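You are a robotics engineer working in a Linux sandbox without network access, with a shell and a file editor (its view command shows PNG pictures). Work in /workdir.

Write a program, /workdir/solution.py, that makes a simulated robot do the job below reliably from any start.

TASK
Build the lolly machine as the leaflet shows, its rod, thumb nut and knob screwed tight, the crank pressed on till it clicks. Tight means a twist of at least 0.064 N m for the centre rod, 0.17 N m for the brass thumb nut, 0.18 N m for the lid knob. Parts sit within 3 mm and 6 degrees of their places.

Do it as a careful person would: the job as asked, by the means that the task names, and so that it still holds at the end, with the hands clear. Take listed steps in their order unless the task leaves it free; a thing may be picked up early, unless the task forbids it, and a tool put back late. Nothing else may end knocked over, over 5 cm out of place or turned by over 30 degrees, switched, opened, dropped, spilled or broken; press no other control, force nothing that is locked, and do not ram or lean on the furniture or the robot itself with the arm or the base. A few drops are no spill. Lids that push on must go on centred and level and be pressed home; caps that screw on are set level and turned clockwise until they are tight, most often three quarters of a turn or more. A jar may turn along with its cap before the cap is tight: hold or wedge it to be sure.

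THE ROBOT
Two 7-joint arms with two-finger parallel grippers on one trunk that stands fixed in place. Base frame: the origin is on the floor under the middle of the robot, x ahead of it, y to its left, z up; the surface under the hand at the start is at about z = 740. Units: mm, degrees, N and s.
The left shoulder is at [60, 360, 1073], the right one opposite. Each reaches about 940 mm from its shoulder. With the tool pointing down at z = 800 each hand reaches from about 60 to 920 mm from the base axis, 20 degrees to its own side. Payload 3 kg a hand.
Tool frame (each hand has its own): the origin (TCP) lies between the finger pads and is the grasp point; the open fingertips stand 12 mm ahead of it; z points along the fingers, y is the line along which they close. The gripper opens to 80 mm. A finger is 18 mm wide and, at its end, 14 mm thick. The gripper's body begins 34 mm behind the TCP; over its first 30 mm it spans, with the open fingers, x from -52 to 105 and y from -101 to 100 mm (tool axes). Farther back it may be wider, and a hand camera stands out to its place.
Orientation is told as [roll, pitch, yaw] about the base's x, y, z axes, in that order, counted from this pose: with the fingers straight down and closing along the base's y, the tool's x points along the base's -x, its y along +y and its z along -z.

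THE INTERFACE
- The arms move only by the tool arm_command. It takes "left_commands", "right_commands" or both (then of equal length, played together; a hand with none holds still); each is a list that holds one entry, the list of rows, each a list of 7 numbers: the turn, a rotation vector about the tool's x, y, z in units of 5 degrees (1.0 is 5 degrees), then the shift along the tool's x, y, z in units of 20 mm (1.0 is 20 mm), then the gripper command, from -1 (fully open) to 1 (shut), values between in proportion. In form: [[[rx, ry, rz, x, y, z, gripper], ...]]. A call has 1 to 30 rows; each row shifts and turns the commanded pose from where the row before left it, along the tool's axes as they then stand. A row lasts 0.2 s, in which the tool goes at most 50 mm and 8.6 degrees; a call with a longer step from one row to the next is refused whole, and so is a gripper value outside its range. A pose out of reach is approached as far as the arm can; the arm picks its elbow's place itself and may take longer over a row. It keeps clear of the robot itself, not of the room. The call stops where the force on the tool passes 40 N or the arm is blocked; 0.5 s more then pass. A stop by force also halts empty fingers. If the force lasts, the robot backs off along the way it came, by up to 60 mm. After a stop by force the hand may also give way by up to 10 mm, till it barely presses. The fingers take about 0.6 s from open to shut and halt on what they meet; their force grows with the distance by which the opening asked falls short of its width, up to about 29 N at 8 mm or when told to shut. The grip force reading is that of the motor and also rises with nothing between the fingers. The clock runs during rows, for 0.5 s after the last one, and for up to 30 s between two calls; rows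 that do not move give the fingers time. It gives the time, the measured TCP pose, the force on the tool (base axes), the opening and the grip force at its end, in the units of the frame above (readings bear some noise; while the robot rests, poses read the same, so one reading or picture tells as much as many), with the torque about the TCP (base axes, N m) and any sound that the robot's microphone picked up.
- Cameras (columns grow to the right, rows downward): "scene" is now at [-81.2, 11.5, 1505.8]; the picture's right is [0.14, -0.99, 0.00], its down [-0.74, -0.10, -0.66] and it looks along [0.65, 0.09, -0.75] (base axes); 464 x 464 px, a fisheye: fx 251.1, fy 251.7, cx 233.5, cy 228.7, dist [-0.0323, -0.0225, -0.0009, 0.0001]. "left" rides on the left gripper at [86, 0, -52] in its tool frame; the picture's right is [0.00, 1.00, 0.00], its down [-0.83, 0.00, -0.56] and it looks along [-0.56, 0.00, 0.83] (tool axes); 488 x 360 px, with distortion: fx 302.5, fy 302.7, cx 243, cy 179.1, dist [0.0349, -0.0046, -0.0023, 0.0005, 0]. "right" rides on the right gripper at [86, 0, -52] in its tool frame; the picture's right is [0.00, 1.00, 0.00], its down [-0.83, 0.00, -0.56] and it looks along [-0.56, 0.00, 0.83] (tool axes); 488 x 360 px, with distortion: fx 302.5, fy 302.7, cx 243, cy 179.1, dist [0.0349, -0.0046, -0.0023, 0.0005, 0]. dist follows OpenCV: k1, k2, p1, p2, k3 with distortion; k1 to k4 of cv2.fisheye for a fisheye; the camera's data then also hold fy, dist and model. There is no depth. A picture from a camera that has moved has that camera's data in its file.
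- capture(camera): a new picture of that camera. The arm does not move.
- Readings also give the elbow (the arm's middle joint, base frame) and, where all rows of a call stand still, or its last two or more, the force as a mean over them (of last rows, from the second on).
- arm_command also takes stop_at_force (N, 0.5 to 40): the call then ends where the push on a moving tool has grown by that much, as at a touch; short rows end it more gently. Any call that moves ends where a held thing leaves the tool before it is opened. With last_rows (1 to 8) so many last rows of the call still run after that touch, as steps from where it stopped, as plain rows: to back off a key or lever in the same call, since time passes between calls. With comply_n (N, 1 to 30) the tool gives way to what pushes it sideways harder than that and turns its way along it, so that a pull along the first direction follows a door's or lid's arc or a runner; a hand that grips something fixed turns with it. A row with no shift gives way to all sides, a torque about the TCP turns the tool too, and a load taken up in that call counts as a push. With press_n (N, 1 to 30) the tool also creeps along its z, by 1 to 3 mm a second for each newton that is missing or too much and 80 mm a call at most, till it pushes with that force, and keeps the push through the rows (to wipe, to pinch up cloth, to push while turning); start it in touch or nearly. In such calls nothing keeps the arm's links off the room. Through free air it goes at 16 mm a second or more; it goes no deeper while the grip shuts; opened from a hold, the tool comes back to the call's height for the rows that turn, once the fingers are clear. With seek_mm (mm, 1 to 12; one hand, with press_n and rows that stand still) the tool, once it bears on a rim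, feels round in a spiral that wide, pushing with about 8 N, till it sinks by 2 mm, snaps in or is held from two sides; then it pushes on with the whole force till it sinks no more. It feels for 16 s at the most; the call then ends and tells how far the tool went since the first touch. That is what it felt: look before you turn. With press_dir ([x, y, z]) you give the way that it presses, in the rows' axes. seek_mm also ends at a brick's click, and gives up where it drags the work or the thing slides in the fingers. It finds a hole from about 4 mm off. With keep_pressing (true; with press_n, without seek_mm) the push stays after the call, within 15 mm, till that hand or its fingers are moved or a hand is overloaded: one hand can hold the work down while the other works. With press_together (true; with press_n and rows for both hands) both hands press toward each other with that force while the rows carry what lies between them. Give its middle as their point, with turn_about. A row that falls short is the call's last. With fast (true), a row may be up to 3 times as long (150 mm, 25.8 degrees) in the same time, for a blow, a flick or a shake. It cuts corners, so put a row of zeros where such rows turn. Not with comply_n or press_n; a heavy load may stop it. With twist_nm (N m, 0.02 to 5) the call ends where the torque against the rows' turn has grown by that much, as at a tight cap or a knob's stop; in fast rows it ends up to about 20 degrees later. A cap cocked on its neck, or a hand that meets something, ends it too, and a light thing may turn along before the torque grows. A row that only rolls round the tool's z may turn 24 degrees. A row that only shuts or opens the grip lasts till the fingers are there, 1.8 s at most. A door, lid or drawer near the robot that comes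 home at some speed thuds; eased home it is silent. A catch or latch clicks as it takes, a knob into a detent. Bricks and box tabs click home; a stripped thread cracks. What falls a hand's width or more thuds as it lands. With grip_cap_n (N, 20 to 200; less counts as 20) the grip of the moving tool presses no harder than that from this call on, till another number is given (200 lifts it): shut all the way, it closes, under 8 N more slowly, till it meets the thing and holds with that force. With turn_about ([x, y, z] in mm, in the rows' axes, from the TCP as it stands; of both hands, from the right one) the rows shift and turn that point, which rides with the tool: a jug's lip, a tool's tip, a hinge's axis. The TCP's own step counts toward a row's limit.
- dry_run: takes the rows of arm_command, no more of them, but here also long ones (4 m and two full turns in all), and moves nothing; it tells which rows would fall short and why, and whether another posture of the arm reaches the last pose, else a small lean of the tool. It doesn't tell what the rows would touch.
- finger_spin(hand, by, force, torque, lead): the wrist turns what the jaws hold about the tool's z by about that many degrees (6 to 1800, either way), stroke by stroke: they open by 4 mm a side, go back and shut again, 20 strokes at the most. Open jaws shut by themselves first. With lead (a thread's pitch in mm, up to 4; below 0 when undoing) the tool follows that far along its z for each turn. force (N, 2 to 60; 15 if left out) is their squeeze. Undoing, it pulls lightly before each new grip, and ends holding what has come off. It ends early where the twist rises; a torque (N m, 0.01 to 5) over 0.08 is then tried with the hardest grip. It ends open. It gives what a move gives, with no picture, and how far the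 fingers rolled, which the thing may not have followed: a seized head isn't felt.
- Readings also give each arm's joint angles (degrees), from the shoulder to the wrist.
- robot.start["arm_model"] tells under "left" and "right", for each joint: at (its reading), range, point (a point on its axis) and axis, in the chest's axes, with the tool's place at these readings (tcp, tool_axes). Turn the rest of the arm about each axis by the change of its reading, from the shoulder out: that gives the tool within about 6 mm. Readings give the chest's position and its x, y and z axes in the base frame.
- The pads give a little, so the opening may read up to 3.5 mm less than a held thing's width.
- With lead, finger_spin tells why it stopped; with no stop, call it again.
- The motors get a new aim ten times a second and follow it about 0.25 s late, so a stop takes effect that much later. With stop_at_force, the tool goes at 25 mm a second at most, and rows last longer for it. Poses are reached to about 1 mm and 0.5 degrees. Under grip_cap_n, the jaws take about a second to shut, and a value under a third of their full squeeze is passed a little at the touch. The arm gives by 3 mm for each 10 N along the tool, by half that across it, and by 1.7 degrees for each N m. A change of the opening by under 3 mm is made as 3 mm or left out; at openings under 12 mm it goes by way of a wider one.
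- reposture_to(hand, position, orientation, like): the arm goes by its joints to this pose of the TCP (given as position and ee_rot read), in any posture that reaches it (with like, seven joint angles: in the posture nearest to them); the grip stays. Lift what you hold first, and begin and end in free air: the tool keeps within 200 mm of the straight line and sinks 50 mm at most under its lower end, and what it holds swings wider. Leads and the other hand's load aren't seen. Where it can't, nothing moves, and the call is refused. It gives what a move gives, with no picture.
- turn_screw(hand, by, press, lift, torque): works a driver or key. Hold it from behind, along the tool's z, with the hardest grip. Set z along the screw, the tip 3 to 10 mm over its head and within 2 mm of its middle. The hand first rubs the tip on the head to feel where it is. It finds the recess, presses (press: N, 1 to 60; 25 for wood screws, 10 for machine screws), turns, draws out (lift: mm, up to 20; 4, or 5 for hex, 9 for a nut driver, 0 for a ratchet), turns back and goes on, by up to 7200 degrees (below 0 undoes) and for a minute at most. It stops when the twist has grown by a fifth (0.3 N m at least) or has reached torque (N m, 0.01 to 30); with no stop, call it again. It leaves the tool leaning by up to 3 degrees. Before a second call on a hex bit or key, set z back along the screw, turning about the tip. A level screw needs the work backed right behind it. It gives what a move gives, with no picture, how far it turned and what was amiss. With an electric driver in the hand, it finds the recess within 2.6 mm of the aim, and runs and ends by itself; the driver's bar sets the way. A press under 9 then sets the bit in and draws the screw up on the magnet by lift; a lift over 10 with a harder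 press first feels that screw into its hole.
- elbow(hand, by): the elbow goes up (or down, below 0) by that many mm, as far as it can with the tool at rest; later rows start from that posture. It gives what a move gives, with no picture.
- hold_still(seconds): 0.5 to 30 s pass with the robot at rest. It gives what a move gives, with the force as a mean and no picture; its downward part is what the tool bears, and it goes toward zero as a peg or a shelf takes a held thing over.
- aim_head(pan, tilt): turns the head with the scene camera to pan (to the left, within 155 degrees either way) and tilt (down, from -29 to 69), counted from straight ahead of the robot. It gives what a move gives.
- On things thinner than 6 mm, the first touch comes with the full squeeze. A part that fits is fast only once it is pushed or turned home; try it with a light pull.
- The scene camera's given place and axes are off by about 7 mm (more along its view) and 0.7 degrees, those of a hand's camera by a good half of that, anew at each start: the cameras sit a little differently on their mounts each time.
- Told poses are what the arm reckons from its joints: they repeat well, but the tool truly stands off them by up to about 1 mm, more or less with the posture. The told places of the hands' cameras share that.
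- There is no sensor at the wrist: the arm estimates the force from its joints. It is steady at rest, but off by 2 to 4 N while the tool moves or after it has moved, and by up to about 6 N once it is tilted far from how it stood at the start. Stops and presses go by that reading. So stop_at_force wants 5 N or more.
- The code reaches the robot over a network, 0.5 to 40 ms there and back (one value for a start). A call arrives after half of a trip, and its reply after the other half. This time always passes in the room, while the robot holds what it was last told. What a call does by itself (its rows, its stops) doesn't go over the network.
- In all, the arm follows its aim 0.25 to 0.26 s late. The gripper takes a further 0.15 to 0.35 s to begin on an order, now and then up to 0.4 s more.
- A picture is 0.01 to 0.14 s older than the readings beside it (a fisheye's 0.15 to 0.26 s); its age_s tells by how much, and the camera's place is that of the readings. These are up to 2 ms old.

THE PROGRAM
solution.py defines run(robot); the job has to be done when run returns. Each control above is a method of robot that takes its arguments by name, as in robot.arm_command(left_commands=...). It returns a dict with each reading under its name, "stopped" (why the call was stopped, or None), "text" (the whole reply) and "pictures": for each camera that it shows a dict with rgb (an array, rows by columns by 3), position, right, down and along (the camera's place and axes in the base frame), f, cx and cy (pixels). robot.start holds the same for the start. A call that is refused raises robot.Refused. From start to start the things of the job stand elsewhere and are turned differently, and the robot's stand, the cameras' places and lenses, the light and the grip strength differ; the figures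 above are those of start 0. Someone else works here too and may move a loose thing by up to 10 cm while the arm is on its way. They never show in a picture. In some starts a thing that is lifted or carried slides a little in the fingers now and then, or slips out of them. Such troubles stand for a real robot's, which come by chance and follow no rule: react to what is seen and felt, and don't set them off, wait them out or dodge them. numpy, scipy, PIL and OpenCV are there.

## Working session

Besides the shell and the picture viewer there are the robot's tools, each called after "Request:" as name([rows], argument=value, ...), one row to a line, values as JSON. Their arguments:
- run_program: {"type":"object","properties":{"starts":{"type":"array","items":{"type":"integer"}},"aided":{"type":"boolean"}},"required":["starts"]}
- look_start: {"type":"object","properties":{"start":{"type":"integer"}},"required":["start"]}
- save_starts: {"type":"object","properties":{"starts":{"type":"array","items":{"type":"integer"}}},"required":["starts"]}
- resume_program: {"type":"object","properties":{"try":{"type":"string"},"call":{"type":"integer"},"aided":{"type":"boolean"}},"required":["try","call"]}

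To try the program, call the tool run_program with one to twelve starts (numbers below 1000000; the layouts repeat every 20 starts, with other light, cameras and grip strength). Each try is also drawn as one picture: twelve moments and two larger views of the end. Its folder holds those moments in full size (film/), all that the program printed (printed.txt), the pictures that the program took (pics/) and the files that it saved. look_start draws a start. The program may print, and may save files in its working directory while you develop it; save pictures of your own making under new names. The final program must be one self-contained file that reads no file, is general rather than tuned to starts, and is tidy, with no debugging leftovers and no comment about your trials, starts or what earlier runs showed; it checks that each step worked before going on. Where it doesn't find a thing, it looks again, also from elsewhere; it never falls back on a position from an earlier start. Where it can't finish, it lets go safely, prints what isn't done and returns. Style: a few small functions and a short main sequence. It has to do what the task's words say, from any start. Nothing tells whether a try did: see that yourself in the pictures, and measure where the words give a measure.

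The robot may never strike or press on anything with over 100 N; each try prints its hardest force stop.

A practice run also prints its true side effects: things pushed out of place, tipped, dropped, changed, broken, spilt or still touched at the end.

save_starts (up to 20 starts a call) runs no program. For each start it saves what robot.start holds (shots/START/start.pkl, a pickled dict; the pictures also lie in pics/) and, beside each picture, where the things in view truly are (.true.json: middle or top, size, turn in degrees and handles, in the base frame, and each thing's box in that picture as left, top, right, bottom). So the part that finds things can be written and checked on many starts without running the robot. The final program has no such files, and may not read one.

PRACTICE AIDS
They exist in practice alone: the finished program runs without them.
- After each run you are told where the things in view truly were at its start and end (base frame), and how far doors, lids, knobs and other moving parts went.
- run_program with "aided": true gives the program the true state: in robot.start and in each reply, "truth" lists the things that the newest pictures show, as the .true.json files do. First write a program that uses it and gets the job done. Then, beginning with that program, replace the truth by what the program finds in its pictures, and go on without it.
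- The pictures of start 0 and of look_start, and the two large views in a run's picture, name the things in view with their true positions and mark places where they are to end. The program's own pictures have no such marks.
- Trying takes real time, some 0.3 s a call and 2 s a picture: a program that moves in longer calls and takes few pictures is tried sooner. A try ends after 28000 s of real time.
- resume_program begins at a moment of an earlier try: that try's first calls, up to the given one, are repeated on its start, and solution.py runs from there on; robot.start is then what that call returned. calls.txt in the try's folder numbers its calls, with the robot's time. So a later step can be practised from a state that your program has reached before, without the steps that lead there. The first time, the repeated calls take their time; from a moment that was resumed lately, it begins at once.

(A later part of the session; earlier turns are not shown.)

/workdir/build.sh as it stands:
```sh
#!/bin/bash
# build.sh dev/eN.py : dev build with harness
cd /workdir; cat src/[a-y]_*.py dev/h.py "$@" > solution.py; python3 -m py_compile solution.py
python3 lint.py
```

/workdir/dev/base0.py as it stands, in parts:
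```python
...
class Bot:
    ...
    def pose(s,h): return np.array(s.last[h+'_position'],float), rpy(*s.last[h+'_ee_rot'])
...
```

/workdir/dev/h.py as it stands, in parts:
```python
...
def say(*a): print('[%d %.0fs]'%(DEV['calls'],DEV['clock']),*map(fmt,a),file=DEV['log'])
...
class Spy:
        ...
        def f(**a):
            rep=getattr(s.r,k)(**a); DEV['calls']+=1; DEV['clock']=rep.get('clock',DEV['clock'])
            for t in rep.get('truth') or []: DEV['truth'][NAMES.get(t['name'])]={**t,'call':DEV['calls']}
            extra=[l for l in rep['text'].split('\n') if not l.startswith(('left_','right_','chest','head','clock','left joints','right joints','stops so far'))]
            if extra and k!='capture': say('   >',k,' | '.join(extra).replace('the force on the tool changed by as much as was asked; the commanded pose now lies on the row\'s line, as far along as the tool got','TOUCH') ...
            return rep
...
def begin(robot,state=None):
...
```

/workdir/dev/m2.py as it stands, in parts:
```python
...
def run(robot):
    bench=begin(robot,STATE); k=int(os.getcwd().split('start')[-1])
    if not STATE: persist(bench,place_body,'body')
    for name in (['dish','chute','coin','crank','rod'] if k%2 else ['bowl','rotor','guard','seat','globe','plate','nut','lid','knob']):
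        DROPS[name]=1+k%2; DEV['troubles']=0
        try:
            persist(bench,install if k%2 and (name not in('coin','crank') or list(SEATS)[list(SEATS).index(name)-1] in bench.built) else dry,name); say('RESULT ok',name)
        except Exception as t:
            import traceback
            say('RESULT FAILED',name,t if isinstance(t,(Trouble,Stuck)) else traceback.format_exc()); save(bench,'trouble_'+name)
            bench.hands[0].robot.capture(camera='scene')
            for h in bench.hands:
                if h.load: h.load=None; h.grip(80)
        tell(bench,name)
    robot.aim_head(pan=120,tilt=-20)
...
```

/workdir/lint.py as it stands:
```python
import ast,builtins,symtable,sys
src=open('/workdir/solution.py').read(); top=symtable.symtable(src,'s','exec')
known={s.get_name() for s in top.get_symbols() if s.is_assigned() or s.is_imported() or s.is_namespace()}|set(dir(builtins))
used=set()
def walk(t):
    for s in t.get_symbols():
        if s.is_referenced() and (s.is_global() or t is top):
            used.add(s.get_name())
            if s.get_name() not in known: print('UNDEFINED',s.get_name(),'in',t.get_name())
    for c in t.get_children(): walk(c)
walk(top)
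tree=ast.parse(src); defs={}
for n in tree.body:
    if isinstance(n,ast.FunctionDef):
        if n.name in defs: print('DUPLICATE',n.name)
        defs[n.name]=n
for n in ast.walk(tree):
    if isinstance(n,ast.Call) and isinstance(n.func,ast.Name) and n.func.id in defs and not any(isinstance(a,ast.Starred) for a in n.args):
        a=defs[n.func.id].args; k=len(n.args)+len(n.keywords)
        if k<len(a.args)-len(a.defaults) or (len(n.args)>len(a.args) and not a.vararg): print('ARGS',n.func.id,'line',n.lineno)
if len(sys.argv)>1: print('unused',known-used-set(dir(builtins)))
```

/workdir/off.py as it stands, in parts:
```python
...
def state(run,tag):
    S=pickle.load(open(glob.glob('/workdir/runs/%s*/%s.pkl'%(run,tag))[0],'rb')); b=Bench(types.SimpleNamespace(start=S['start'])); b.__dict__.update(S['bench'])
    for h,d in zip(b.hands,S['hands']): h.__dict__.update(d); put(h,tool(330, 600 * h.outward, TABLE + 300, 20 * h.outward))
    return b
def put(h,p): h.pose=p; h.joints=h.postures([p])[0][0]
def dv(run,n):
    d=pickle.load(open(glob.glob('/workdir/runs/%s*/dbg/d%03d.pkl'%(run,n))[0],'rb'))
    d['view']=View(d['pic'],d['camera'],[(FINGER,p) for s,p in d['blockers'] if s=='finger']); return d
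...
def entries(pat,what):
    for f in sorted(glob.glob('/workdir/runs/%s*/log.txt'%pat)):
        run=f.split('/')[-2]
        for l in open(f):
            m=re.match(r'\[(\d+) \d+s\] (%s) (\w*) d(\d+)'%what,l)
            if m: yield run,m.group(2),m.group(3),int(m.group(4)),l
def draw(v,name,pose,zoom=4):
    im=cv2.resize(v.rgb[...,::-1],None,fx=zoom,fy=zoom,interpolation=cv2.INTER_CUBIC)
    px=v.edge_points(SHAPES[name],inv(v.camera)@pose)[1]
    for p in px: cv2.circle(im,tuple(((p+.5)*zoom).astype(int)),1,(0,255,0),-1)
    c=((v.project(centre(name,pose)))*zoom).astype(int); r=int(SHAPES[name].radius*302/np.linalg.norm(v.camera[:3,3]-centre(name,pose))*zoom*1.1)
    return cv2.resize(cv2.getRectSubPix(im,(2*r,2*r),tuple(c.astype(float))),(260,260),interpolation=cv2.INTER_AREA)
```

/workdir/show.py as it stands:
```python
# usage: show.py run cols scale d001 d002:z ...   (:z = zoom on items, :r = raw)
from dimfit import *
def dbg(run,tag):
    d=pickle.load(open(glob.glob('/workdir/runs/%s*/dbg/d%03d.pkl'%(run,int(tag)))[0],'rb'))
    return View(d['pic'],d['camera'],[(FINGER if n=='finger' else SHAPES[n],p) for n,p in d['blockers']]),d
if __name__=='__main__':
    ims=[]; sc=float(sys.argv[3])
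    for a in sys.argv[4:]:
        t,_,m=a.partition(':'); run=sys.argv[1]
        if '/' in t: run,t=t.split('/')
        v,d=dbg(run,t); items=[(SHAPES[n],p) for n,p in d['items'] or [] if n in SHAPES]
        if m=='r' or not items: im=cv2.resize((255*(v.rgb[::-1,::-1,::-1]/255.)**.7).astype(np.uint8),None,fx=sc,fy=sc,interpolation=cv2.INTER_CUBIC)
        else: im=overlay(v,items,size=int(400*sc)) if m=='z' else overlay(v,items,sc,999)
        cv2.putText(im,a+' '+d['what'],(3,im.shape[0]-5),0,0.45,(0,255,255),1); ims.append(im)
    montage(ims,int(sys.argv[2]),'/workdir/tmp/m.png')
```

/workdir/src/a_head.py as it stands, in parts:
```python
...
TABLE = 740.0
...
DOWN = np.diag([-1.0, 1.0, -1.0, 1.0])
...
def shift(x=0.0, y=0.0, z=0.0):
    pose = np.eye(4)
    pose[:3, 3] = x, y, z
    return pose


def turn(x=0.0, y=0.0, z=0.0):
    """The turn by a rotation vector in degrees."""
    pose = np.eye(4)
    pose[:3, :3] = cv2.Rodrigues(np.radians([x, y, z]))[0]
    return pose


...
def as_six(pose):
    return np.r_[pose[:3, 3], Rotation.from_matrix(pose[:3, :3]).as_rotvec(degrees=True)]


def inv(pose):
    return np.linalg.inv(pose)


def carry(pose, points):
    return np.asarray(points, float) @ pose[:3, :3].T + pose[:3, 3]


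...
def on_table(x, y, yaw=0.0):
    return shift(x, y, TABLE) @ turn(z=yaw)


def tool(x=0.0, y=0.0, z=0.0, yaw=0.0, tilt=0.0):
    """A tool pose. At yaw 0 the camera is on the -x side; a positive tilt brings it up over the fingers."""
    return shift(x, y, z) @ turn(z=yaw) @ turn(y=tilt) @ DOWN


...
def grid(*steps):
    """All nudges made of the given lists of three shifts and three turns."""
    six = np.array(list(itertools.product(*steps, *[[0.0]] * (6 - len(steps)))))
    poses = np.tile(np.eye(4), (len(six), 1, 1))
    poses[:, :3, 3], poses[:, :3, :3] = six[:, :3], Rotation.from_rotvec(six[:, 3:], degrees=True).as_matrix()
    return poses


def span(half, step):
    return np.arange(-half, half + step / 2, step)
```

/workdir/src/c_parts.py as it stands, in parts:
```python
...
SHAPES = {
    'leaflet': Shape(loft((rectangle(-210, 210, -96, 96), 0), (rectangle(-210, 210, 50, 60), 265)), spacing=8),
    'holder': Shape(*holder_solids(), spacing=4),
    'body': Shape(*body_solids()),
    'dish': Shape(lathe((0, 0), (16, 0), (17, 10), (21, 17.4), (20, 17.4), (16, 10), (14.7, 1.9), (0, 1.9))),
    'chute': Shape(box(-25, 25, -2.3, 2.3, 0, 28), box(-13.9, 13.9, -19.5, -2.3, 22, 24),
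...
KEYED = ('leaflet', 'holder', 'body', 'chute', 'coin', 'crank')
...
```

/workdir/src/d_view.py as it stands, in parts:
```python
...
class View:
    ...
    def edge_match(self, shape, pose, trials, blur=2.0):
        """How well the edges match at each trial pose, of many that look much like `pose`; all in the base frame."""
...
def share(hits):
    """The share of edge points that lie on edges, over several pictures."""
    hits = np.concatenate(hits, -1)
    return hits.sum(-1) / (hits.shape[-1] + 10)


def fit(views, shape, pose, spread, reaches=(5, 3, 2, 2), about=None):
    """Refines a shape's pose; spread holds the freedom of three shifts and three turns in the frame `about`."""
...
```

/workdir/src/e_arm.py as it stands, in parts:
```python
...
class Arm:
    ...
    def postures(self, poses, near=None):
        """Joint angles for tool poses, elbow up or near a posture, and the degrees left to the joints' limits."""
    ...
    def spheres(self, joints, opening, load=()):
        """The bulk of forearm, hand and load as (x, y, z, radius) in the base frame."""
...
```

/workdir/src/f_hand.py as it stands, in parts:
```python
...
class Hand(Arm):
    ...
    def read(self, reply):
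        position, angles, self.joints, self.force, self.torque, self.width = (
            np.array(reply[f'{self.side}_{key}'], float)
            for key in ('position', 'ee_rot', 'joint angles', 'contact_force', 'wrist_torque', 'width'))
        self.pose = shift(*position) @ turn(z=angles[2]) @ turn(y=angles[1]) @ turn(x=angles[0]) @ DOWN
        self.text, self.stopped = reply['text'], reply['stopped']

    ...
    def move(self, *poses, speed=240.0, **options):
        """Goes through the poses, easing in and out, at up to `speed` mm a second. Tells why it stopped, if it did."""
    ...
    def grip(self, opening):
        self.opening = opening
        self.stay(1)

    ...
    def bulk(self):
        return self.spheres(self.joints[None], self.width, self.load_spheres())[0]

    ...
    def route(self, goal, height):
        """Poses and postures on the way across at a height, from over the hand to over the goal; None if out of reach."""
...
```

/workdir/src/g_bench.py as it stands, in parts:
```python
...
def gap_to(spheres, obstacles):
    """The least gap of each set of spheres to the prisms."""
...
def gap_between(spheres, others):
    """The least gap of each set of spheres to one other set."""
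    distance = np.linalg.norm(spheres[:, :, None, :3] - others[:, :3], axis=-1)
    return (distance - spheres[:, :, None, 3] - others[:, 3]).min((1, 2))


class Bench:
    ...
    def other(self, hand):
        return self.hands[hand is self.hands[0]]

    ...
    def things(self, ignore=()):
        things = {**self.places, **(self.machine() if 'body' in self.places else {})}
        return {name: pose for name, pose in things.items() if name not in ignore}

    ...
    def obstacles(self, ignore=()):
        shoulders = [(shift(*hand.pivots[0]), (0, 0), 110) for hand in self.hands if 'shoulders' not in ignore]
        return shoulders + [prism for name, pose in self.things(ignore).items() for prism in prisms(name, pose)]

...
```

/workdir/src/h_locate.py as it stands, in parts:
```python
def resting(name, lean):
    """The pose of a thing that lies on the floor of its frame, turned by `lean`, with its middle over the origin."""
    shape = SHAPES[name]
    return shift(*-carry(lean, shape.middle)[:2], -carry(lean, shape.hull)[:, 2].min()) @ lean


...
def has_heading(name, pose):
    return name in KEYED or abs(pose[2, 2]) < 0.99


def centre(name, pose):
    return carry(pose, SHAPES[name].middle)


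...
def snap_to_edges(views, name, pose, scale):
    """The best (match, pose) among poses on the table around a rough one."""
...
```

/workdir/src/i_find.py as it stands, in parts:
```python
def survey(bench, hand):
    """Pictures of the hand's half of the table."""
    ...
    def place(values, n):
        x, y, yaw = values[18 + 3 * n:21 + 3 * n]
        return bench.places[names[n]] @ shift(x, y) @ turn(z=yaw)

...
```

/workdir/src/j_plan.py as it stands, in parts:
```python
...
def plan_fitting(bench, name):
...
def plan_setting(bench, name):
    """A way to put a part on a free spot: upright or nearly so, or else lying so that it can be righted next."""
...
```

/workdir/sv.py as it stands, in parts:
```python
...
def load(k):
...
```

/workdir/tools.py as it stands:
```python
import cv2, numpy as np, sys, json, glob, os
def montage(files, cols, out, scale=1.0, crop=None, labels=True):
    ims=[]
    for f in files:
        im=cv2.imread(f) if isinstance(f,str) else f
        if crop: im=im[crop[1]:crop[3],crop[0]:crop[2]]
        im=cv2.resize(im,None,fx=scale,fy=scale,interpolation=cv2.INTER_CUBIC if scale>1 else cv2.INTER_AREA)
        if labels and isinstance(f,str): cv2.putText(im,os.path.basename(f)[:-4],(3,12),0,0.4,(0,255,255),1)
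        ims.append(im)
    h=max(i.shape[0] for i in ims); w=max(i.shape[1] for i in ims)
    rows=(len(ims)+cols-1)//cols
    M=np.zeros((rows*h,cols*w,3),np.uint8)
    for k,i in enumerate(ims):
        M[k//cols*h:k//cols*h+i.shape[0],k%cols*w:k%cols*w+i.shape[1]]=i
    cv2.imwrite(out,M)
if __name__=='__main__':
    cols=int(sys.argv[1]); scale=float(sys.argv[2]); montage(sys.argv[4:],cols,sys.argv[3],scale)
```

View /workdir/tmp/m.png

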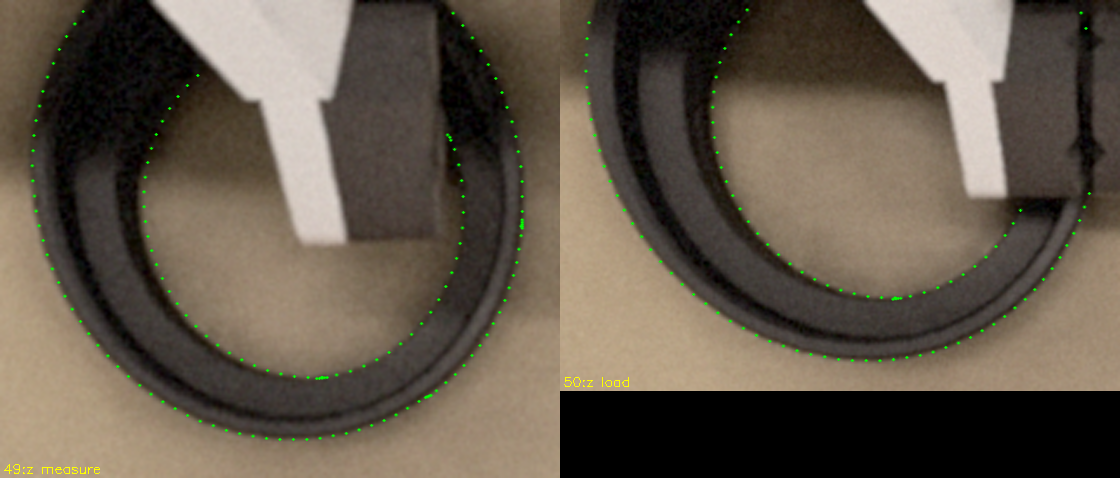

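```bash
cd /workdir && sed -n '113,123p' runs/039_start121/calls.txt | cut -c1-400; ./lr 039_start121 125 160 200 | grep -v closer; cat > tmp/x.py <<'EOF'
exec(open('off.py').read())
for n in 13,14,15,20,21,26:
    d=dv('039_start121',n); f=d['blockers'][0][1]; print(n,as_six(f@DOWN),as_six(d['items'][0][1]))
EOF
python3 - < tmp/x.py
```

```text
113 211.0 s arm_command
114 211.7 s arm_command
115 211.7 s capture
116 212.8 s arm_command
117 212.8 s capture
118 215.8 s arm_command
119 215.8 s capture
120 217.1 s arm_command
121 217.8 s arm_command
122 218.5 s arm_command
123 218.5 s capture
[125 221s] set down body  [-0.7   0.75  0.26  0.19 -0.06 -0.04] [ 2.5 -0.2  0.3]
[131 230s] machine  d016 [-0.23  0.06  0.12] 0.61
[131 230s] site   [621.77  64.22] -88.66 [545.  75.] -45.0 25.0
[135 259s] measure body d017 [-0.64  0.42  0.03  0.    0.    0.05] 0.55 0.55
[139 264s] measure body d018 [ 0.1  -0.19  0.06  0.    0.   -0.09] 0.53 0.52
[145 269s] gripped body  5.3 6 [-0.7  1.5 -1.5]
[147 270s] load body d019 [ 0.03 -0.39  0.05  0.12  0.21 -0.03] 0.53 0.56 5.3 
[152 276s] load body d020 [-1.03  0.35  0.12 -2.37 -4.99 -0.65] 0.23 0.49 5.5 SLID
[153 277s] TROUBLE the right hand was held up: out of reach  [0. 0. 0.]
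[155 280s] TROUBLE the right hand was held up: out of reach  [0. 0. 0.]
[160 283s] load body d021 [-0.31 -0.05 -0.93  2.02  0.    5.51] 0.2 0.58 5.3 SLID
13 [618.93  63.04 859.3    0.     0.   111.2 ] [621.4   64.23 740.11   0.11   0.16 -88.7 ]
14 [545.13  71.41 888.08  -0.42  -0.62 154.8 ] [541.1   83.88 769.49   3.72   4.86 -46.21]
15 [619.04  63.52 884.55  -2.88   6.48 111.84] [617.02  60.96 764.65  -2.48   1.22 -83.34]
20 [545.33  71.91 888.69   0.48  -0.39 154.8 ] [539.96  83.71 769.86   3.17   5.18 -45.66]
21 [619.14  64.43 883.73  -2.83   5.9  111.58] [617.85  62.27 763.39  -2.15   0.89 -83.3 ]
26 [544.93  72.11 888.59  -0.6   -0.15 154.9 ] [540.58  83.81 769.63   3.33   4.59 -45.62]
```

```bash
cd /workdir && cat > dev/m3.py <<'EOF'

def run(robot):
    bench=begin(robot,'039_start#/survey.pkl'); h=bench.hands[1]; h.opening=0
    say(as_six(h.pose@DOWN),h.joints,h.force,h.width)
    d=pickle.load(open('/workdir/runs/039_start121/dbg/d014.pkl','rb'))
    goal=shift(z=20)@on_table(545,75,-45)@inv(inv(h.pose)@d['items'][0][1])
    for k in range(3):
        say('want',as_six(inv(h.pose)@goal))
        h.move(goal,speed=50)
        say(as_six(inv(h.pose)@goal),h.joints,h.force,h.width)
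    robot.aim_head(pan=120,tilt=-20)
EOF
./build.sh dev/m3.py
```

```text
(no output)
```

Request:
resume_program(try="039_start121", call=115, aided=true)

```text
start 121: the program ran to its end; ended at 217 s after 4 calls; force stops 0; side effects: lolly body is still touched; picture: runs/040_start121/film.png
truly, at the start (base frame, mm): lolly machine body middle [601.0, -7.0, 798.0], turned -88.0 degrees; catch dish middle [432.0, 166.0, 749.0], turned -12.0 degrees; chute plate middle [513.0, 469.0, 752.0], turned -124.0 degrees; coin mechanism middle [496.0, 248.0, 771.0], turned -90.0 degrees; feed bowl middle [680.0, 503.0, 757.0], turned -4.0 degrees; portion rotor middle [640.0, 181.0, 750.0], turned -3.0 degrees; rotor guard middle [732.0, 221.0, 749.0], turned -27.0 degrees; globe seat middle [645.0, -444.0, 748.0], turned 151.0 degrees; clear globe middle [492.0, -156.0, 790.0], turned -135.0 degrees; globe top plate middle [820.0, -109.0, 749.0], turned 73.0 degrees; domed lid middle [743.0, 20.0, 756.0], turned -93.0 degrees; crank handle middle [432.0, 391.0, 748.0], turned -43.0 degrees; centre rod middle [504.0, 163.0, 838.0], turned -90.0 degrees; brass thumb nut middle [620.0, -285.0, 747.0], turned -82.0 degrees; lid knob middle [667.0, -132.0, 751.0], turned 133.0 degrees; timber parts holder middle [504.0, 258.0, 757.0], turned -90.0 degrees
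truly, at the end (base frame, mm): lolly machine body middle [512.0, 75.0, 814.0], turned -54.0 degrees; catch dish middle [432.0, 166.0, 749.0], turned -12.0 degrees; chute plate middle [513.0, 469.0, 752.0], turned -124.0 degrees; coin mechanism middle [485.0, 275.0, 771.0], turned -91.0 degrees; feed bowl middle [680.0, 503.0, 757.0], turned -4.0 degrees; portion rotor middle [640.0, 181.0, 750.0], turned -3.0 degrees; rotor guard middle [732.0, 221.0, 749.0], turned -27.0 degrees; globe top plate middle [820.0, -109.0, 749.0], turned 73.0 degrees; domed lid middle [743.0, 20.0, 756.0], turned -93.0 degrees; crank handle middle [432.0, 391.0, 748.0], turned -43.0 degrees; centre rod middle [492.0, 189.0, 838.0], turned -94.0 degrees; timber parts holder middle [493.0, 285.0, 757.0], turned -91.0 degrees; lolly machine leaflet middle [902.0, 261.0, 873.0], turned -87.0 degrees
```

```bash
cd /workdir && cat runs/040*/log.txt | cut -c1-250
```

```text
[65 0s] [546.4   74.3  888.2   -0.42  -0.62 154.8 ] [  23.    32.    20.6  104.   -15.    46.1 -103.6] [ 2.8 -2.5 -2.6] 5.5
[65 0s] want [-2.82 -0.68  8.99 -3.39  4.88 -1.31]
[66 213s] [-3.75  0.47  9.02 -0.93 -0.04 -0.31] [ 26.6  32.2  18.  102.8 -20.3  48.  -99.9] [ 2.5 -7.9 12.4] 5.8
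[66 213s] want [-3.75  0.47  9.02 -0.93 -0.04 -0.31]
[67 214s] [ 3.25  1.58 -2.34  0.62  0.04  0.29] [ 27.6  33.6  17.7 102.  -21.   48.9 -99.4] [ 3.8 -1.9  5.6] 6.0
[67 214s] want [ 3.25  1.58 -2.34  0.62  0.04  0.29]
[68 214s] [ 3.36  0.77 -2.47  0.12 -0.26  0.27] [ 27.5  33.3  17.7 102.7 -21.3  48.  -99.2] [ 1.7  3.  -0.5] 5.8
```

```bash
cd /workdir && cat > tmp/t8.py <<'EOF'
exec(open('off.py').read())
np.set_printoptions(precision=2)
_pc=plan_carry
def plan_carry(b,n,g,goals,*a):
    p=_pc(b,n,g,goals,*a); LOG.append('%s:%d/%d/%d'%(goals[0][2,:3].round(1),len(g),p.take,p.put)); return p
ims=[]
for f in sorted(glob.glob('runs/%s*/trouble_*.pkl'%os.environ.get('R','039'))):
    run=f.split('/')[1]; n=f.split('_')[-1][:-4]
    if n not in os.environ['N'].split(): continue
    b=state(run,'trouble_'+n); LOG=[]
    if n not in b.places: continue
    p=plan_setting(b,n)
    print(run,n,centre(n,b.places[n]).round(),b.places[n][2,:3],bool(p),' '.join(LOG).replace('  ',' ').replace('. ',' '))
    im=np.full((300,300,3),255,np.uint8); c=centre(n,b.places[n])
    for m,P in b.things().items():
        q=(carry(P,SHAPES[m].points)-c)[:,[1,0]]*-.6+150
        for x in q.astype(int): cv2.circle(im,tuple(x),0,(0,0,255) if m==n else (90,90,90))
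    cv2.putText(im,run[-3:]+n,(2,12),0,.45,(255,0,0)); im[-1]=im[:,-1]=0; ims.append(im)
while len(ims)%4: ims.append(ims[0]*0)
cv2.imwrite('tmp/m.png',np.vstack([np.hstack(ims[i:i+4]) for i in range(0,len(ims),4)]))
EOF
N="coin rod chute knob crank dish" OMP_NUM_THREADS=1 python3 - < tmp/t8.py
```

```text
039_start122 knob [ 648. -223.  753.] [-0.    1.    0.08] False [0 0 1.]:4/-12/18 [-0  0.2 1 ]:8/-10/24 [-0  0.4 0.9]:14/-7/18
039_start123 chute [426.  -0. 751.] [-0.    0.23  0.97] True [0 0.3 1 ]:18/32/41
039_start123 coin [446. 185. 751.] [ 0.64  0.77 -0.02] False [ 0.6 -0.8 -0 ]:2/-19/23 [ 0.8 -0.6 -0 ]:11/-18/30
039_start123 rod [683.  75. 748.] [ 0.    1.   -0.01] False [0 0 1.]:4/-29/44
039_start124 knob [ 701. -414.  752.] [-0.01  1.    0.09] False [0 0 1.]:3/-15/-1 [-0  0.2 1 ]:9/-15/25 [-0  0.4 0.9]:14/-4/13
039_start125 chute [653. 177. 752.] [0.   0.28 0.96] True [0 0.3 1 ]:17/10/38
039_start125 coin [575. 267. 752.] [ 0.22  0.82 -0.53] True [0 0.5 0.8]:4/-3/15 [0.1 0.7 0.7]:10/7/19
039_start125 crank [724. 126. 748.] [0.17 0.02 0.98] False [0 0.2 1 ]:2/-10/23
039_start125 rod [ 530. -138.  746.] [0.   1.   0.03] False [0 0 1.]:8/-4/33
039_start126 knob [ 305. -293.  750.] [0. 0. 1.] True [0 0 1.]:37/10/29
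039_start127 chute [472.  25. 752.] [ 0.    0.23 -0.97] False [0 1 0.3]:2/-33/10 [0 1 0.]:8/-28/32 [ 0  0.9 -0.3]:18/-21/33
039_start127 coin [457. 225. 754.] [-0.08 -0.99 -0.11] False [-0 -0.1 1 ]:2/-10/32
039_start127 crank [575. 108. 748.] [0.   0.24 0.97] True [0 0.2 1 ]:11/2/39
039_start127 dish [601. 325. 749.] [0. 0. 1.] True [0 0 1.]:38/60/61
039_start127 rod [326. -17. 746.] [0. 1. 0.] False [0 0 1.]:5/-6/44
```

View /workdir/tmp/m.png

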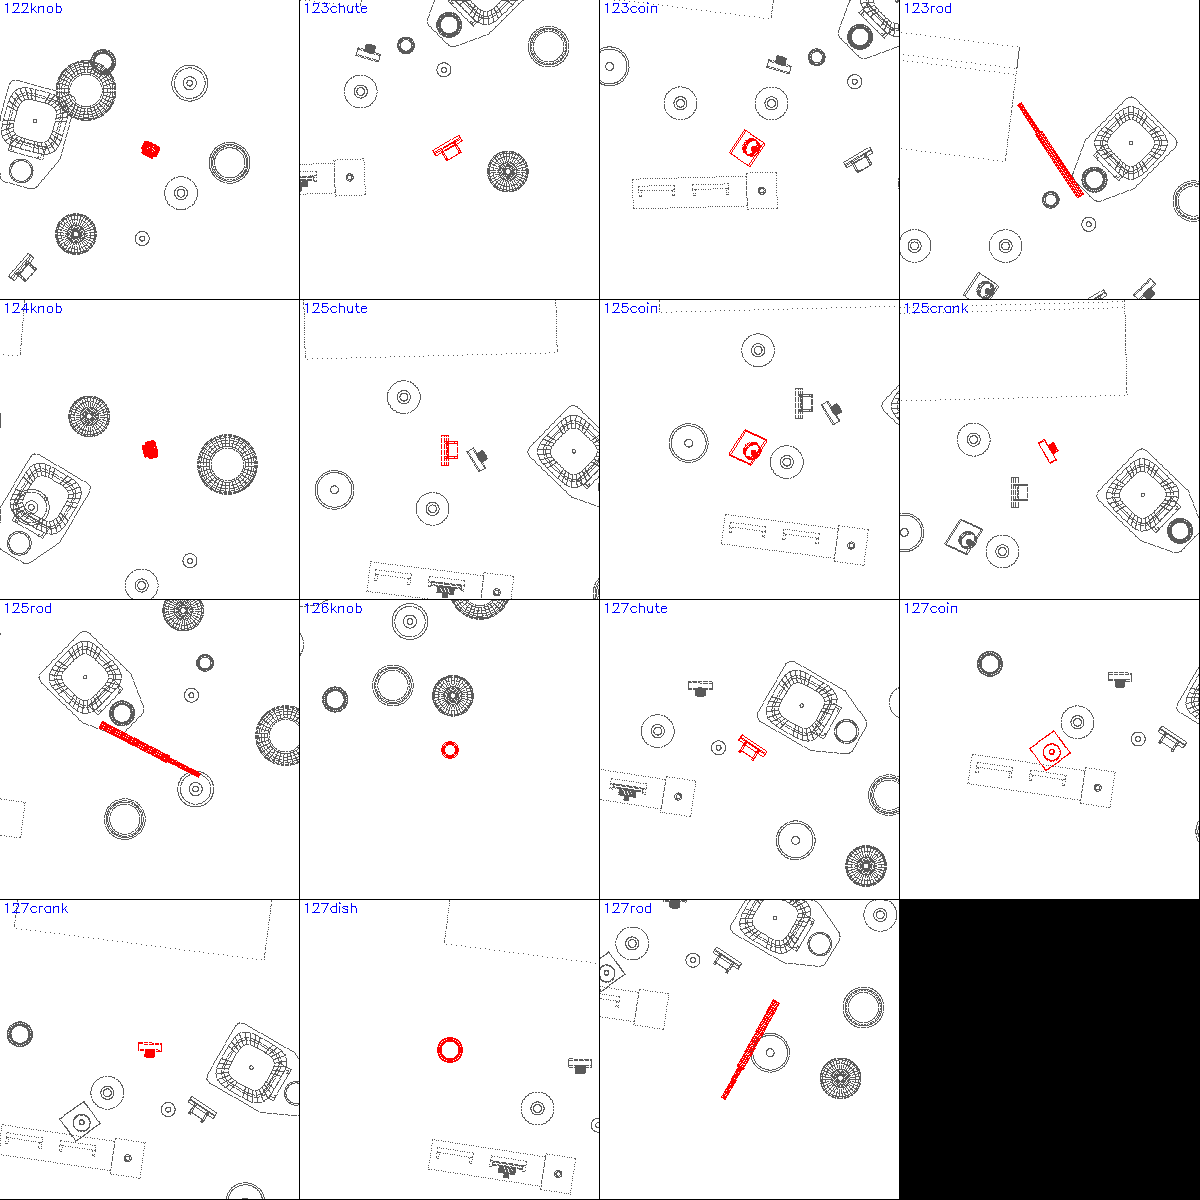

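```bash
cd /workdir && cat scene.py | head -20; ./lr 039_start122 381 491 120 | grep -E "search|closer" | awk 'NR<4||/closer/' | head -8;  ./lr 039_start120 965 1103 120 | grep -E "search|closer" | awk 'NR<4||/closer/' | head -8; ./lr 039_start124 520 687 120 | grep -E "search|closer|insp"| awk 'NR<3||/closer/' | head; ./lr 039_start125 354 465 120 | grep -E "search|closer" | awk 'NR<3||/closer/' | head -6; ./lr 039_start126 574 615 130; ./lr 039_start126 740 790 130 | head -12; ./lr 039_start127 256 328 130 | grep -v closer
```

```text
import sys,glob,cv2,numpy as np
ims=[]
for a in sys.argv[1:]:
    r,n=a.split('/'); im=cv2.imread(glob.glob('/workdir/runs/%s*/pics/%s_scene.png'%(r,n))[0])[110:350,110:370]
    ims.append(cv2.resize(im,None,fx=2,fy=2,interpolation=cv2.INTER_CUBIC))
cv2.imwrite('/workdir/tmp/m.png',np.hstack(ims))
[389 528s] search globe d063 1.09
[401 545s] closer globe d064 0.37 0.56 [0.   0.93 0.38] [ 753.91 -180.41  789.84]
[401 545s] closer globe d065 0.37 0.56 [0.   0.93 0.38] [ 753.91 -180.41  789.84]
[401 545s] closer globe d066 0.37 0.56 [0.   0.93 0.38] [ 753.91 -180.41  789.84]
[417 570s] closer globe d068 0.36 0.56 [0.   0.93 0.38] [ 753.92 -180.41  789.86]
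[417 570s] closer globe d069 0.36 0.56 [0.   0.93 0.38] [ 753.92 -180.41  789.86]
[417 570s] closer globe d070 0.36 0.56 [0.   0.93 0.38] [ 753.92 -180.41  789.86]
[433 596s] closer globe d072 0.36 0.49 [0.   1.   0.08] [ 754.13 -180.86  789.68]
[973 1401s] search globe d193 0.84
[989 1426s] closer globe d194 0.28 0.53 [0.   0.93 0.38] [691.72 -28.84 789.85]
[989 1426s] closer globe d195 0.28 0.53 [0.   0.93 0.38] [691.72 -28.84 789.85]
[989 1426s] closer globe d196 0.28 0.53 [0.   0.93 0.38] [691.72 -28.84 789.85]
[1009 1460s] closer globe d198 0.27 0.62 [-0.01  0.89  0.45] [693.59 -29.76 786.51]
[1009 1460s] closer globe d199 0.27 0.62 [-0.01  0.89  0.45] [693.59 -29.76 786.51]
[1009 1460s] closer globe d200 0.27 0.62 [-0.01  0.89  0.45] [693.59 -29.76 786.51]
[1029 1494s] closer globe d202 0.31 0.58 [-0.03  0.89  0.46] [693.57 -29.48 786.82]
[529 736s] search plate d089 0.81
[545 762s] closer plate d090 0.22 0.51 [ 0.  0. -1.] [707.27  28.51 748.46]
[545 762s] closer plate d091 0.22 0.51 [ 0.  0. -1.] [707.27  28.51 748.46]
[545 762s] closer plate d092 0.22 0.51 [ 0.  0. -1.] [707.27  28.51 748.46]
[565 796s] closer plate d094 0.26 0.53 [0. 0. 1.] [711.91  26.22 748.45]
[565 796s] closer plate d095 0.26 0.53 [0. 0. 1.] [711.91  26.22 748.45]
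[565 796s] closer plate d096 0.26 0.53 [0. 0. 1.] [711.91  26.22 748.45]
[585 830s] closer plate d098 0.22 0.53 [ 0.  0. -1.] [708.63  30.84 748.43]
[585 830s] closer plate d099 0.22 0.53 [ 0.  0. -1.] [708.63  30.84 748.43]
[585 830s] closer plate d100 0.22 0.53 [ 0.  0. -1.] [708.63  30.84 748.43]
[362 481s] search chute d059 1.21
[374 496s] closer chute d060 0.36 0.02 [0.   0.28 0.96] [623.82 140.95 751.73]
[374 496s] closer chute d061 0.36 0.02 [0.   0.28 0.96] [623.82 140.95 751.73]
[374 496s] closer chute d062 0.36 0.02 [0.   0.28 0.96] [623.82 140.95 751.73]
[391 533s] closer chute d064 0.36 0.24 [-0.84  0.54  0.  ] [623.9  140.81 757.57]
[391 533s] closer chute d065 0.36 0.24 [-0.84  0.54  0.  ] [623.9  140.81 757.57]
[574 790s] closer lid d101 0.58 0.41 [ 0.  0. -1.] [ 932.62 -482.84  756.12]
[574 790s] not ready lid  False -99 [ 0.  0. -1.] right 10.74 23.37 [0.   0.97 0.26]
[578 795s] measure lid d102 [-0.81 -0.03  0.09  0.   -0.    0.  ] 0.59 0.59
[582 798s] measure lid d103 [-0.01  0.17 -0.1   0.   -0.    0.  ] 0.57 0.56
[588 804s] gripped lid  66.8 67.74 [ 1.  -0.5 -2.8]
[590 805s] load lid d104 [-0.4  -0.19 -0.38  0.16  0.   -0.46] 0.29 0.49 66.8 SLID
[595 812s] load lid d105 [-0.   -0.   -0.   -0.01 -0.01  0.04] 0.42 0.49 66.8 
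[597 815s]    > arm_command stopped in row 6 (right hand): TOUCH
[597 815s] set down lid  [-0.34 -1.22 -0.19 -0.2   0.33 -0.07] [ 2.8 -0.3  0.2]
[615 847s] closer lid d106 0.67 0.7 [ 0.  0. -1.] [ 404.13 -290.36  756.16]
[615 847s] closer lid d107 0.67 0.7 [ 0.  0. -1.] [ 404.13 -290.36  756.16]
[615 847s] closer lid d108 0.67 0.7 [ 0.  0. -1.] [ 404.13 -290.36  756.16]
[615 847s] not ready lid  False -99 [ 0.  0. -1.] right 15.95 25.14 [0.   0.97 0.26]
[740 1042s] closer lid d127 0.58 0.72 [ 0.  0. -1.] [ 395.09 -298.11  756.09]
[740 1042s] closer lid d128 0.58 0.72 [ 0.  0. -1.] [ 395.09 -298.11  756.09]
[740 1042s] closer lid d129 0.58 0.72 [ 0.  0. -1.] [ 395.09 -298.11  756.09]
[740 1042s] RESULT FAILED lid the lid lies so that no hand can take it
[742 1045s] TRUTH lid [299.78  63.3   19.  ] yaw 22.66 tilt 172 [-3. 41.] @ 723
[742 1045s] plan knob  left 26.33 21.34 0
[744 1050s] tight travel left  4
[744 1050s] TROUBLE the left hand finds no clear way  [0. 0. 0.]
[749 1056s] machine  d130 [-0.59  0.04 -0.04] 0.76
[751 1061s] tight travel left  4
[751 1061s] tight travel left  4
[751 1061s] tight travel left  4
[256 354s] not ready dish  True -99.0 [0. 0. 1.] left 61.02 61.26 [0. 0. 1.]
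[260 364s] measure dish d040 [ 0.07 -0.09  0.    0.    0.    0.  ] 0.42 0.42
[264 368s] measure dish d041 [ 0.16 -0.08  0.01  0.    0.    0.  ] 0.42 0.39
[270 374s] gripped dish  40.5 41.34 [1.4 2.1 0.6]
[272 375s] load dish d042 [ 0.01 -0.2   0.   -0.1  -0.05  0.06] 0.38 0.42 40.5 
[277 379s] load dish d043 [ 0.    0.03  0.22 -0.05 -0.05  0.  ] 0.36 0.34 40.5 
[279 382s]    > arm_command stopped in row 6 (left hand): TOUCH
[279 382s] set down dish  [ 0.23  0.3  -1.16 -0.3  -0.15 -0.04] [0.9 0.9 0.6]
[293 398s] not ready dish  True -99.0 [0. 0. 1.] left 61.02 61.26 [0. 0. 1.]
[297 408s] measure dish d047 [ 0.21 -0.   -0.01  0.    0.    0.  ] 0.46 0.46
[301 412s] measure dish d048 [ 0.1  -0.16  0.    0.    0.    0.  ] 0.43 0.42
[304 416s] gripped dish  40.7 41.34 [-0.9  1.   0.1]
[306 417s] load dish d049 [-0.07  0.59  0.01 -0.09 -0.04 -0.05] 0.42 0.46 40.7 
[311 421s] load dish d050 [-0.01  0.04  0.13 -0.08  0.04  0.01] 0.38 0.42 40.7 
[313 424s]    > arm_command stopped in row 6 (left hand): TOUCH
[313 424s] set down dish  [-0.09  0.57 -1.76 -0.    0.11  0.06] [0.4 1.5 0.2]
[327 440s] RESULT FAILED dish the dish lies so that no hand can take it
```

```bash
cd /workdir && ./lr 039_start126 751 795 130 | uniq -c | head -30; cat > tmp/x.py <<'EOF'
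exec(open('off.py').read())
b=state('039_start126','trouble_lid'); p=plan_fitting(b,'knob'); h=p.hand; goal=shift(z=65)@p.place@p.grip.pose
print(h.side,as_six(goal@DOWN),h.postures([goal]))
for H in 900,1000,1100,1200:
    r=h.route(goal,H)
    if r is None: print(H,None); continue
    s=h.spheres(r[1],80); print(H,gap_to(s,b.obstacles()).round()[::3],gap_between(s,b.other(h).bulk()).round()[[0,5,10,15,20,23,25]])
EOF
python3 - < tmp/x.py
```

```text
     11 [751 1061s] tight travel left  4
      1 [755 1070s] search knob d131 1.26
     29 [757 1078s] tight travel left  4
      2 [757 1078s] tight travel left  22.72
     12 [761 1094s] tight travel left  4
      1 [761 1094s] tight travel left  22.65
      5 [764 1106s] tight travel right  4
      9 [764 1106s] tight travel left  4
      1 [768 1115s] closer knob d132 0.75 0.23 [0. 0. 1.] [ 306.29 -292.09  750.59]
      1 [768 1115s] closer knob d133 0.75 0.23 [0. 0. 1.] [ 306.29 -292.09  750.59]
      1 [768 1115s] plan knob  left 27.26 21.2 0
      1 [770 1125s] tight travel left  4
      1 [770 1125s] TROUBLE the left hand finds no clear way  [0. 0. 0.]
      1 [775 1131s] machine  d134 [-0.55  0.09  0.07] 0.74
     11 [777 1136s] tight travel left  4
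      1 [781 1145s] search knob d135 1.27
     31 [783 1152s] tight travel left  4
      2 [788 1169s] tight travel right  4
      1 [788 1169s] closer knob d136 0.62 0.44 [0. 0. 1.] [ 304.68 -293.17  750.49]
      1 [788 1169s] plan knob  left 25.61 21.04 0
      1 [788 1169s] tight travel right  4
      1 [788 1169s] TROUBLE the right hand finds no clear way  [0. 0. 0.]
    220 [789 1169s] tight travel right  4
      1 [789 1169s] TROUBLE the body is nowhere to be seen  [0. 0. 0.]
      1 [790 1169s] NOW body [607.0, -66.0, 798.0] -150.0 0 @ 723
    220 [790 1169s] tight travel right  4
      1 [790 1169s] TROUBLE the body is nowhere to be seen  [0. 0. 0.]
      1 [791 1169s] NOW body [607.0, -66.0, 798.0] -150.0 0 @ 723
    220 [791 1169s] tight travel right  4
      1 [791 1169s] TROUBLE the body is nowhere to be seen  [0. 0. 0.]
left [ 305.53 -292.85  822.      0.      0.     15.32] (array([[69.39, 44.23,  0.  , 90.72,  0.  , 45.06, 84.7 ]]), array([34.3]))
900 [148. 158. 156. 159. 163. 132.  69. 117.  78.] [355. 420. 431. 389. 282. 171.  92.]
1000 [148. 162. 164. 170. 178. 176. 141. 157.  81.] [355. 415. 427. 392. 261. 143.  47.]
1100 [169. 185. 190. 196. 201. 191. 177. 164. 118.] [343. 405. 424. 395. 254. 118.  26.]
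1200 [185. 197. 205. 206. 202. 192. 177. 162. 146.] [339. 402. 423. 396. 262. 110.  29.]
```

```bash
cd /workdir && cat > tmp/x.py <<'EOF'
exec(open('off.py').read())
b=state('039_start126','trouble_knob'); h=b.hands[1]; d=dv('039_start126',136); put(h,d['camera']@inv(h.mount))
goal=tool(330, 600 * h.outward, TABLE + 300, 20 * h.outward)
print(h.side,as_six(h.pose@DOWN),h.postures([h.pose]),h.range.T)
for H in 900,1000,1100,1200:
    r=h.route(goal,H)
    if r is None: print(H,None); continue
    s=h.spheres(r[1],80); print(H,gap_to(s,b.obstacles()).round()[::3],gap_between(s,b.other(h).bulk()).round()[[0,5,10,15,20,23,25]])
import json
for f in sorted(glob.glob('runs/039_start126/pics/*.json'))[-5:-3]: print(f,str(json.load(open(f)))[:600])
EOF
python3 - < tmp/x.py; ls runs/039_start126/film
```

```text
right [ 328.2  -264.7   825.8   -29.15  -12.02 -132.6 ] (array([[  24.01,    0.64,   -0.98,  160.88,  -13.31,   42.47, -190.04]]), array([13.12])) [[-164.  -99. -164.    6. -164.  -33. -209.]
 [ 164.   99.  164.  174.  164.  179.  119.]]
900 [ 95. 104. 112. 121. 129. 135. 145. 153. 153.] [425. 436. 427. 409. 384. 367. 355.]
1000 [145. 148. 151. 150. 134. 130. 141. 157. 153.] [406. 443. 423. 401. 377. 363. 355.]
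1100 [149. 174. 175. 168. 163. 157. 163. 180. 175.] [383. 433. 424. 396. 368. 352. 343.]
1200 [190. 189. 189. 188. 187. 187. 186. 185. 185.] [377. 430. 425. 395. 366. 350. 339.]
runs/039_start126/pics/839_scene.json {'position': [-82.9, -12.0, 1503.5], 'right': [-0.1455, -0.9894, 0.0], 'down': [-0.7606, 0.1118, -0.6396], 'along': [0.6327, -0.093, -0.7687], 'f': 251.1, 'cx': 233.5, 'cy': 228.7, 'fy': 251.7, 'dist': [-0.0323, -0.0225, -0.0009, 0.0001], 'model': 'fisheye', 'age_s': 0.213}
runs/039_start126/pics/840_scene.json {'position': [-82.9, -12.0, 1503.5], 'right': [-0.1455, -0.9894, 0.0], 'down': [-0.7606, 0.1118, -0.6396], 'along': [0.6327, -0.093, -0.7687], 'f': 251.1, 'cx': 233.5, 'cy': 228.7, 'fy': 251.7, 'dist': [-0.0323, -0.0225, -0.0009, 0.0001], 'model': 'fisheye', 'age_s': 0.2}
00_0s.png
01_60s.png
02_142s.png
03_209s.png
04_313s.png
05_464s.png
06_636s.png
07_770s.png
08_955s.png
09_1106s.png
10_1220s.png
11_1270s.png
```

```bash
cd /workdir && python3 -c "
import cv2,numpy as np
a=[cv2.imread('runs/039_start126/film/'+f) for f in ('08_955s.png','11_1270s.png')]
print(a[0].shape); cv2.imwrite('tmp/m.png',cv2.resize(np.hstack(a),None,fx=900/2/a[0].shape[1],fy=900/2/a[0].shape[1]))"
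```

```text
(400, 640, 3)
```

View /workdir/tmp/m.png

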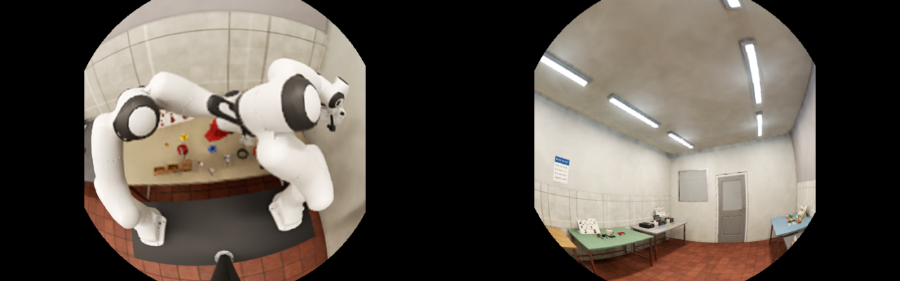

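```bash
cd /workdir && ./lr 039_start120 188 303 120 | grep closer | head -3; ./lr 039_start125 960 1021 120 | grep closer | head -3; cat > tmp/t9.py <<'EOF'
exec(open('off.py').read())
np.set_printoptions(precision=2)
def propped(name):
    rolls = span(80, 20) if name in KEYED else [0]
    return [shift(z=lift) @ resting(name, turn(y=roll) @ turn(x=pitch)) for lift in (0,6,12,18) for roll in rolls
            for pitch in np.arange(-180 * (name in KEYED), 181, 20 / np.cos(np.radians(roll)))]
def find2(views,name,point,leans,keep=24):
    rough=[snap_to_edges(views, name, on_table(*point[:2], yaw) @ lean, 1.5) for lean in leans for yaw in (range(0, 360, 20) if has_heading(name, lean) else [0])]
    found=[]
    for k,(m,pose) in enumerate(sorted(rough,key=lambda e:-e[0])[:keep]):
        for scale in 1,1/2,1/2,1/4:
            about=shift(*centre(name,pose)); r=SHAPES[name].radius
            for nud in grid(*[scale*span(r/8,r/16)]*3),grid([0],[0],[0],*[scale*span(12,6)]*3):
                trials=about@nud@inv(about)@pose
                pose=trials[share([v.edge_match(SHAPES[name],pose,trials,max(1.5,scale*r/8)) for v in views]).argmax()]
        pose,edges=fit(views,SHAPES[name],pose,(3,3,3,4,4,4),(7,5,3,2,2),shift(*centre(name,pose)))
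        found.append((pose,edges,k))
    return sorted(found,key=lambda e:-e[1])
rows=[]
for run,name,first in ('039_start124','plate',90),('039_start125','chute',60),('039_start120','guard',None),('039_start125','coin',None):
    first=first or [e[3] for e in entries(run,'closer') if e[2]==name][0]
    D=[dv(run,first+k) for k in range(3)]; V=[d['view'] for d in D]; p=centre(name,D[0]['items'][0][1]); t=time.time()
    F=find2(V,name,p,propped(name))
    print(name,'%.0fs'%(time.time()-t),[(round(e,2),k) for _,e,k in F[:5]],F[0][0][2,:3],centre(name,F[0][0]),D[0]['truth'][name]['centre'],D[0]['truth'][name]['tilt'])
    rows.append(np.hstack([draw(v,name,F[0][0]) for v in V]))
cv2.imwrite('tmp/m.png',np.vstack(rows))
EOF
OMP_NUM_THREADS=1 python3 - < tmp/t9.py
```

```text
[208 297s] closer guard d027 0.23 0.54 [0. 1. 0.] [658.29 157.22 767.3 ]
[208 297s] closer guard d028 0.23 0.54 [0. 1. 0.] [658.29 157.22 767.3 ]
[208 297s] closer guard d029 0.23 0.54 [0. 1. 0.] [658.29 157.22 767.3 ]
[982 1565s] closer holder d196 0.49 0.87 [0. 0. 1.] [428.68 192.77 757.44]
[982 1565s] closer holder d197 0.49 0.87 [0. 0. 1.] [428.68 192.77 757.44]
[982 1565s] closer holder d198 0.49 0.87 [0. 0. 1.] [428.68 192.77 757.44]
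plate 8s [(np.float32(0.27), 7), (np.float32(0.26), 14), (np.float32(0.26), 23), (np.float32(0.26), 1), (np.float32(0.25), 0)] [0.26 0.18 0.95] [711.2   27.99 752.73] [498.0, -143.0, 749.0] 0
chute 85s [(np.float32(0.69), 0), (np.float32(0.69), 5), (np.float32(0.69), 1), (np.float32(0.69), 8), (np.float32(0.61), 6)] [-0.   -0.92 -0.4 ] [622.48 145.63 755.76] [622.0, 146.0, 756.0] 114
guard 8s [(np.float32(0.56), 1), (np.float32(0.55), 2), (np.float32(0.55), 21), (np.float32(0.55), 7), (np.float32(0.55), 9)] [-0.04  0.91  0.42] [663.03 158.4  765.66] [663.0, 158.0, 767.0] 65
coin 84s [(np.float32(0.68), 20), (np.float32(0.67), 6), (np.float32(0.67), 16), (np.float32(0.67), 4), (np.float32(0.67), 15)] [ 0.32  0.93 -0.15] [636.86 153.67 764.23] [637.0, 154.0, 765.0] 159
```

View /workdir/tmp/m.png

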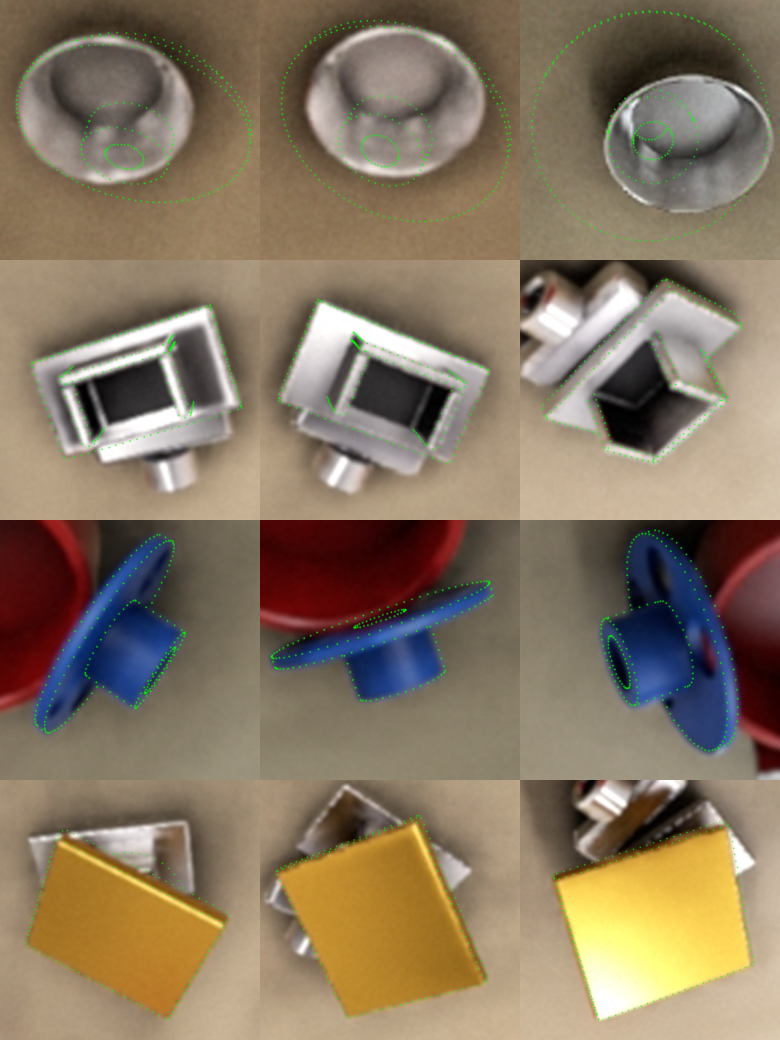

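```bash
cd /workdir && ls runs/039_start124/pics/*scene.png | tr '\n' ' ' | sed 's/runs.039_start124.pics.//g'; ./lr 039_start124 520 687 120 | grep -E "search" | tr '\n' ' '; python3 show.py 039_start124 3 0.7 89 93 97 101 105 109
```

```text
000_scene.png 1067_scene.png 1230_scene.png 135_scene.png 1409_scene.png 1581_scene.png 1583_scene.png 1606_scene.png 1644_scene.png 1685_scene.png 1707_scene.png 183_scene.png 279_scene.png 367_scene.png 402_scene.png 525_scene.png 567_scene.png 739_scene.png 903_scene.png [529 736s] search plate d089 0.81 [549 769s] search plate d093 0.85 [569 802s] search plate d097 0.8 [589 838s] search plate d101 0.69 [605 856s] search plate d105 0.84 [621 881s] search plate d109 0 [625 885s] search plate d110 0 [631 893s] search plate d111 0.7 [651 926s] search plate d115 0.86 [669 953s] search plate d119 0 [675 963s] search plate d120 0.48 [679 967s] search plate d121 0.66 [687 978s] search plate d123 0 
```

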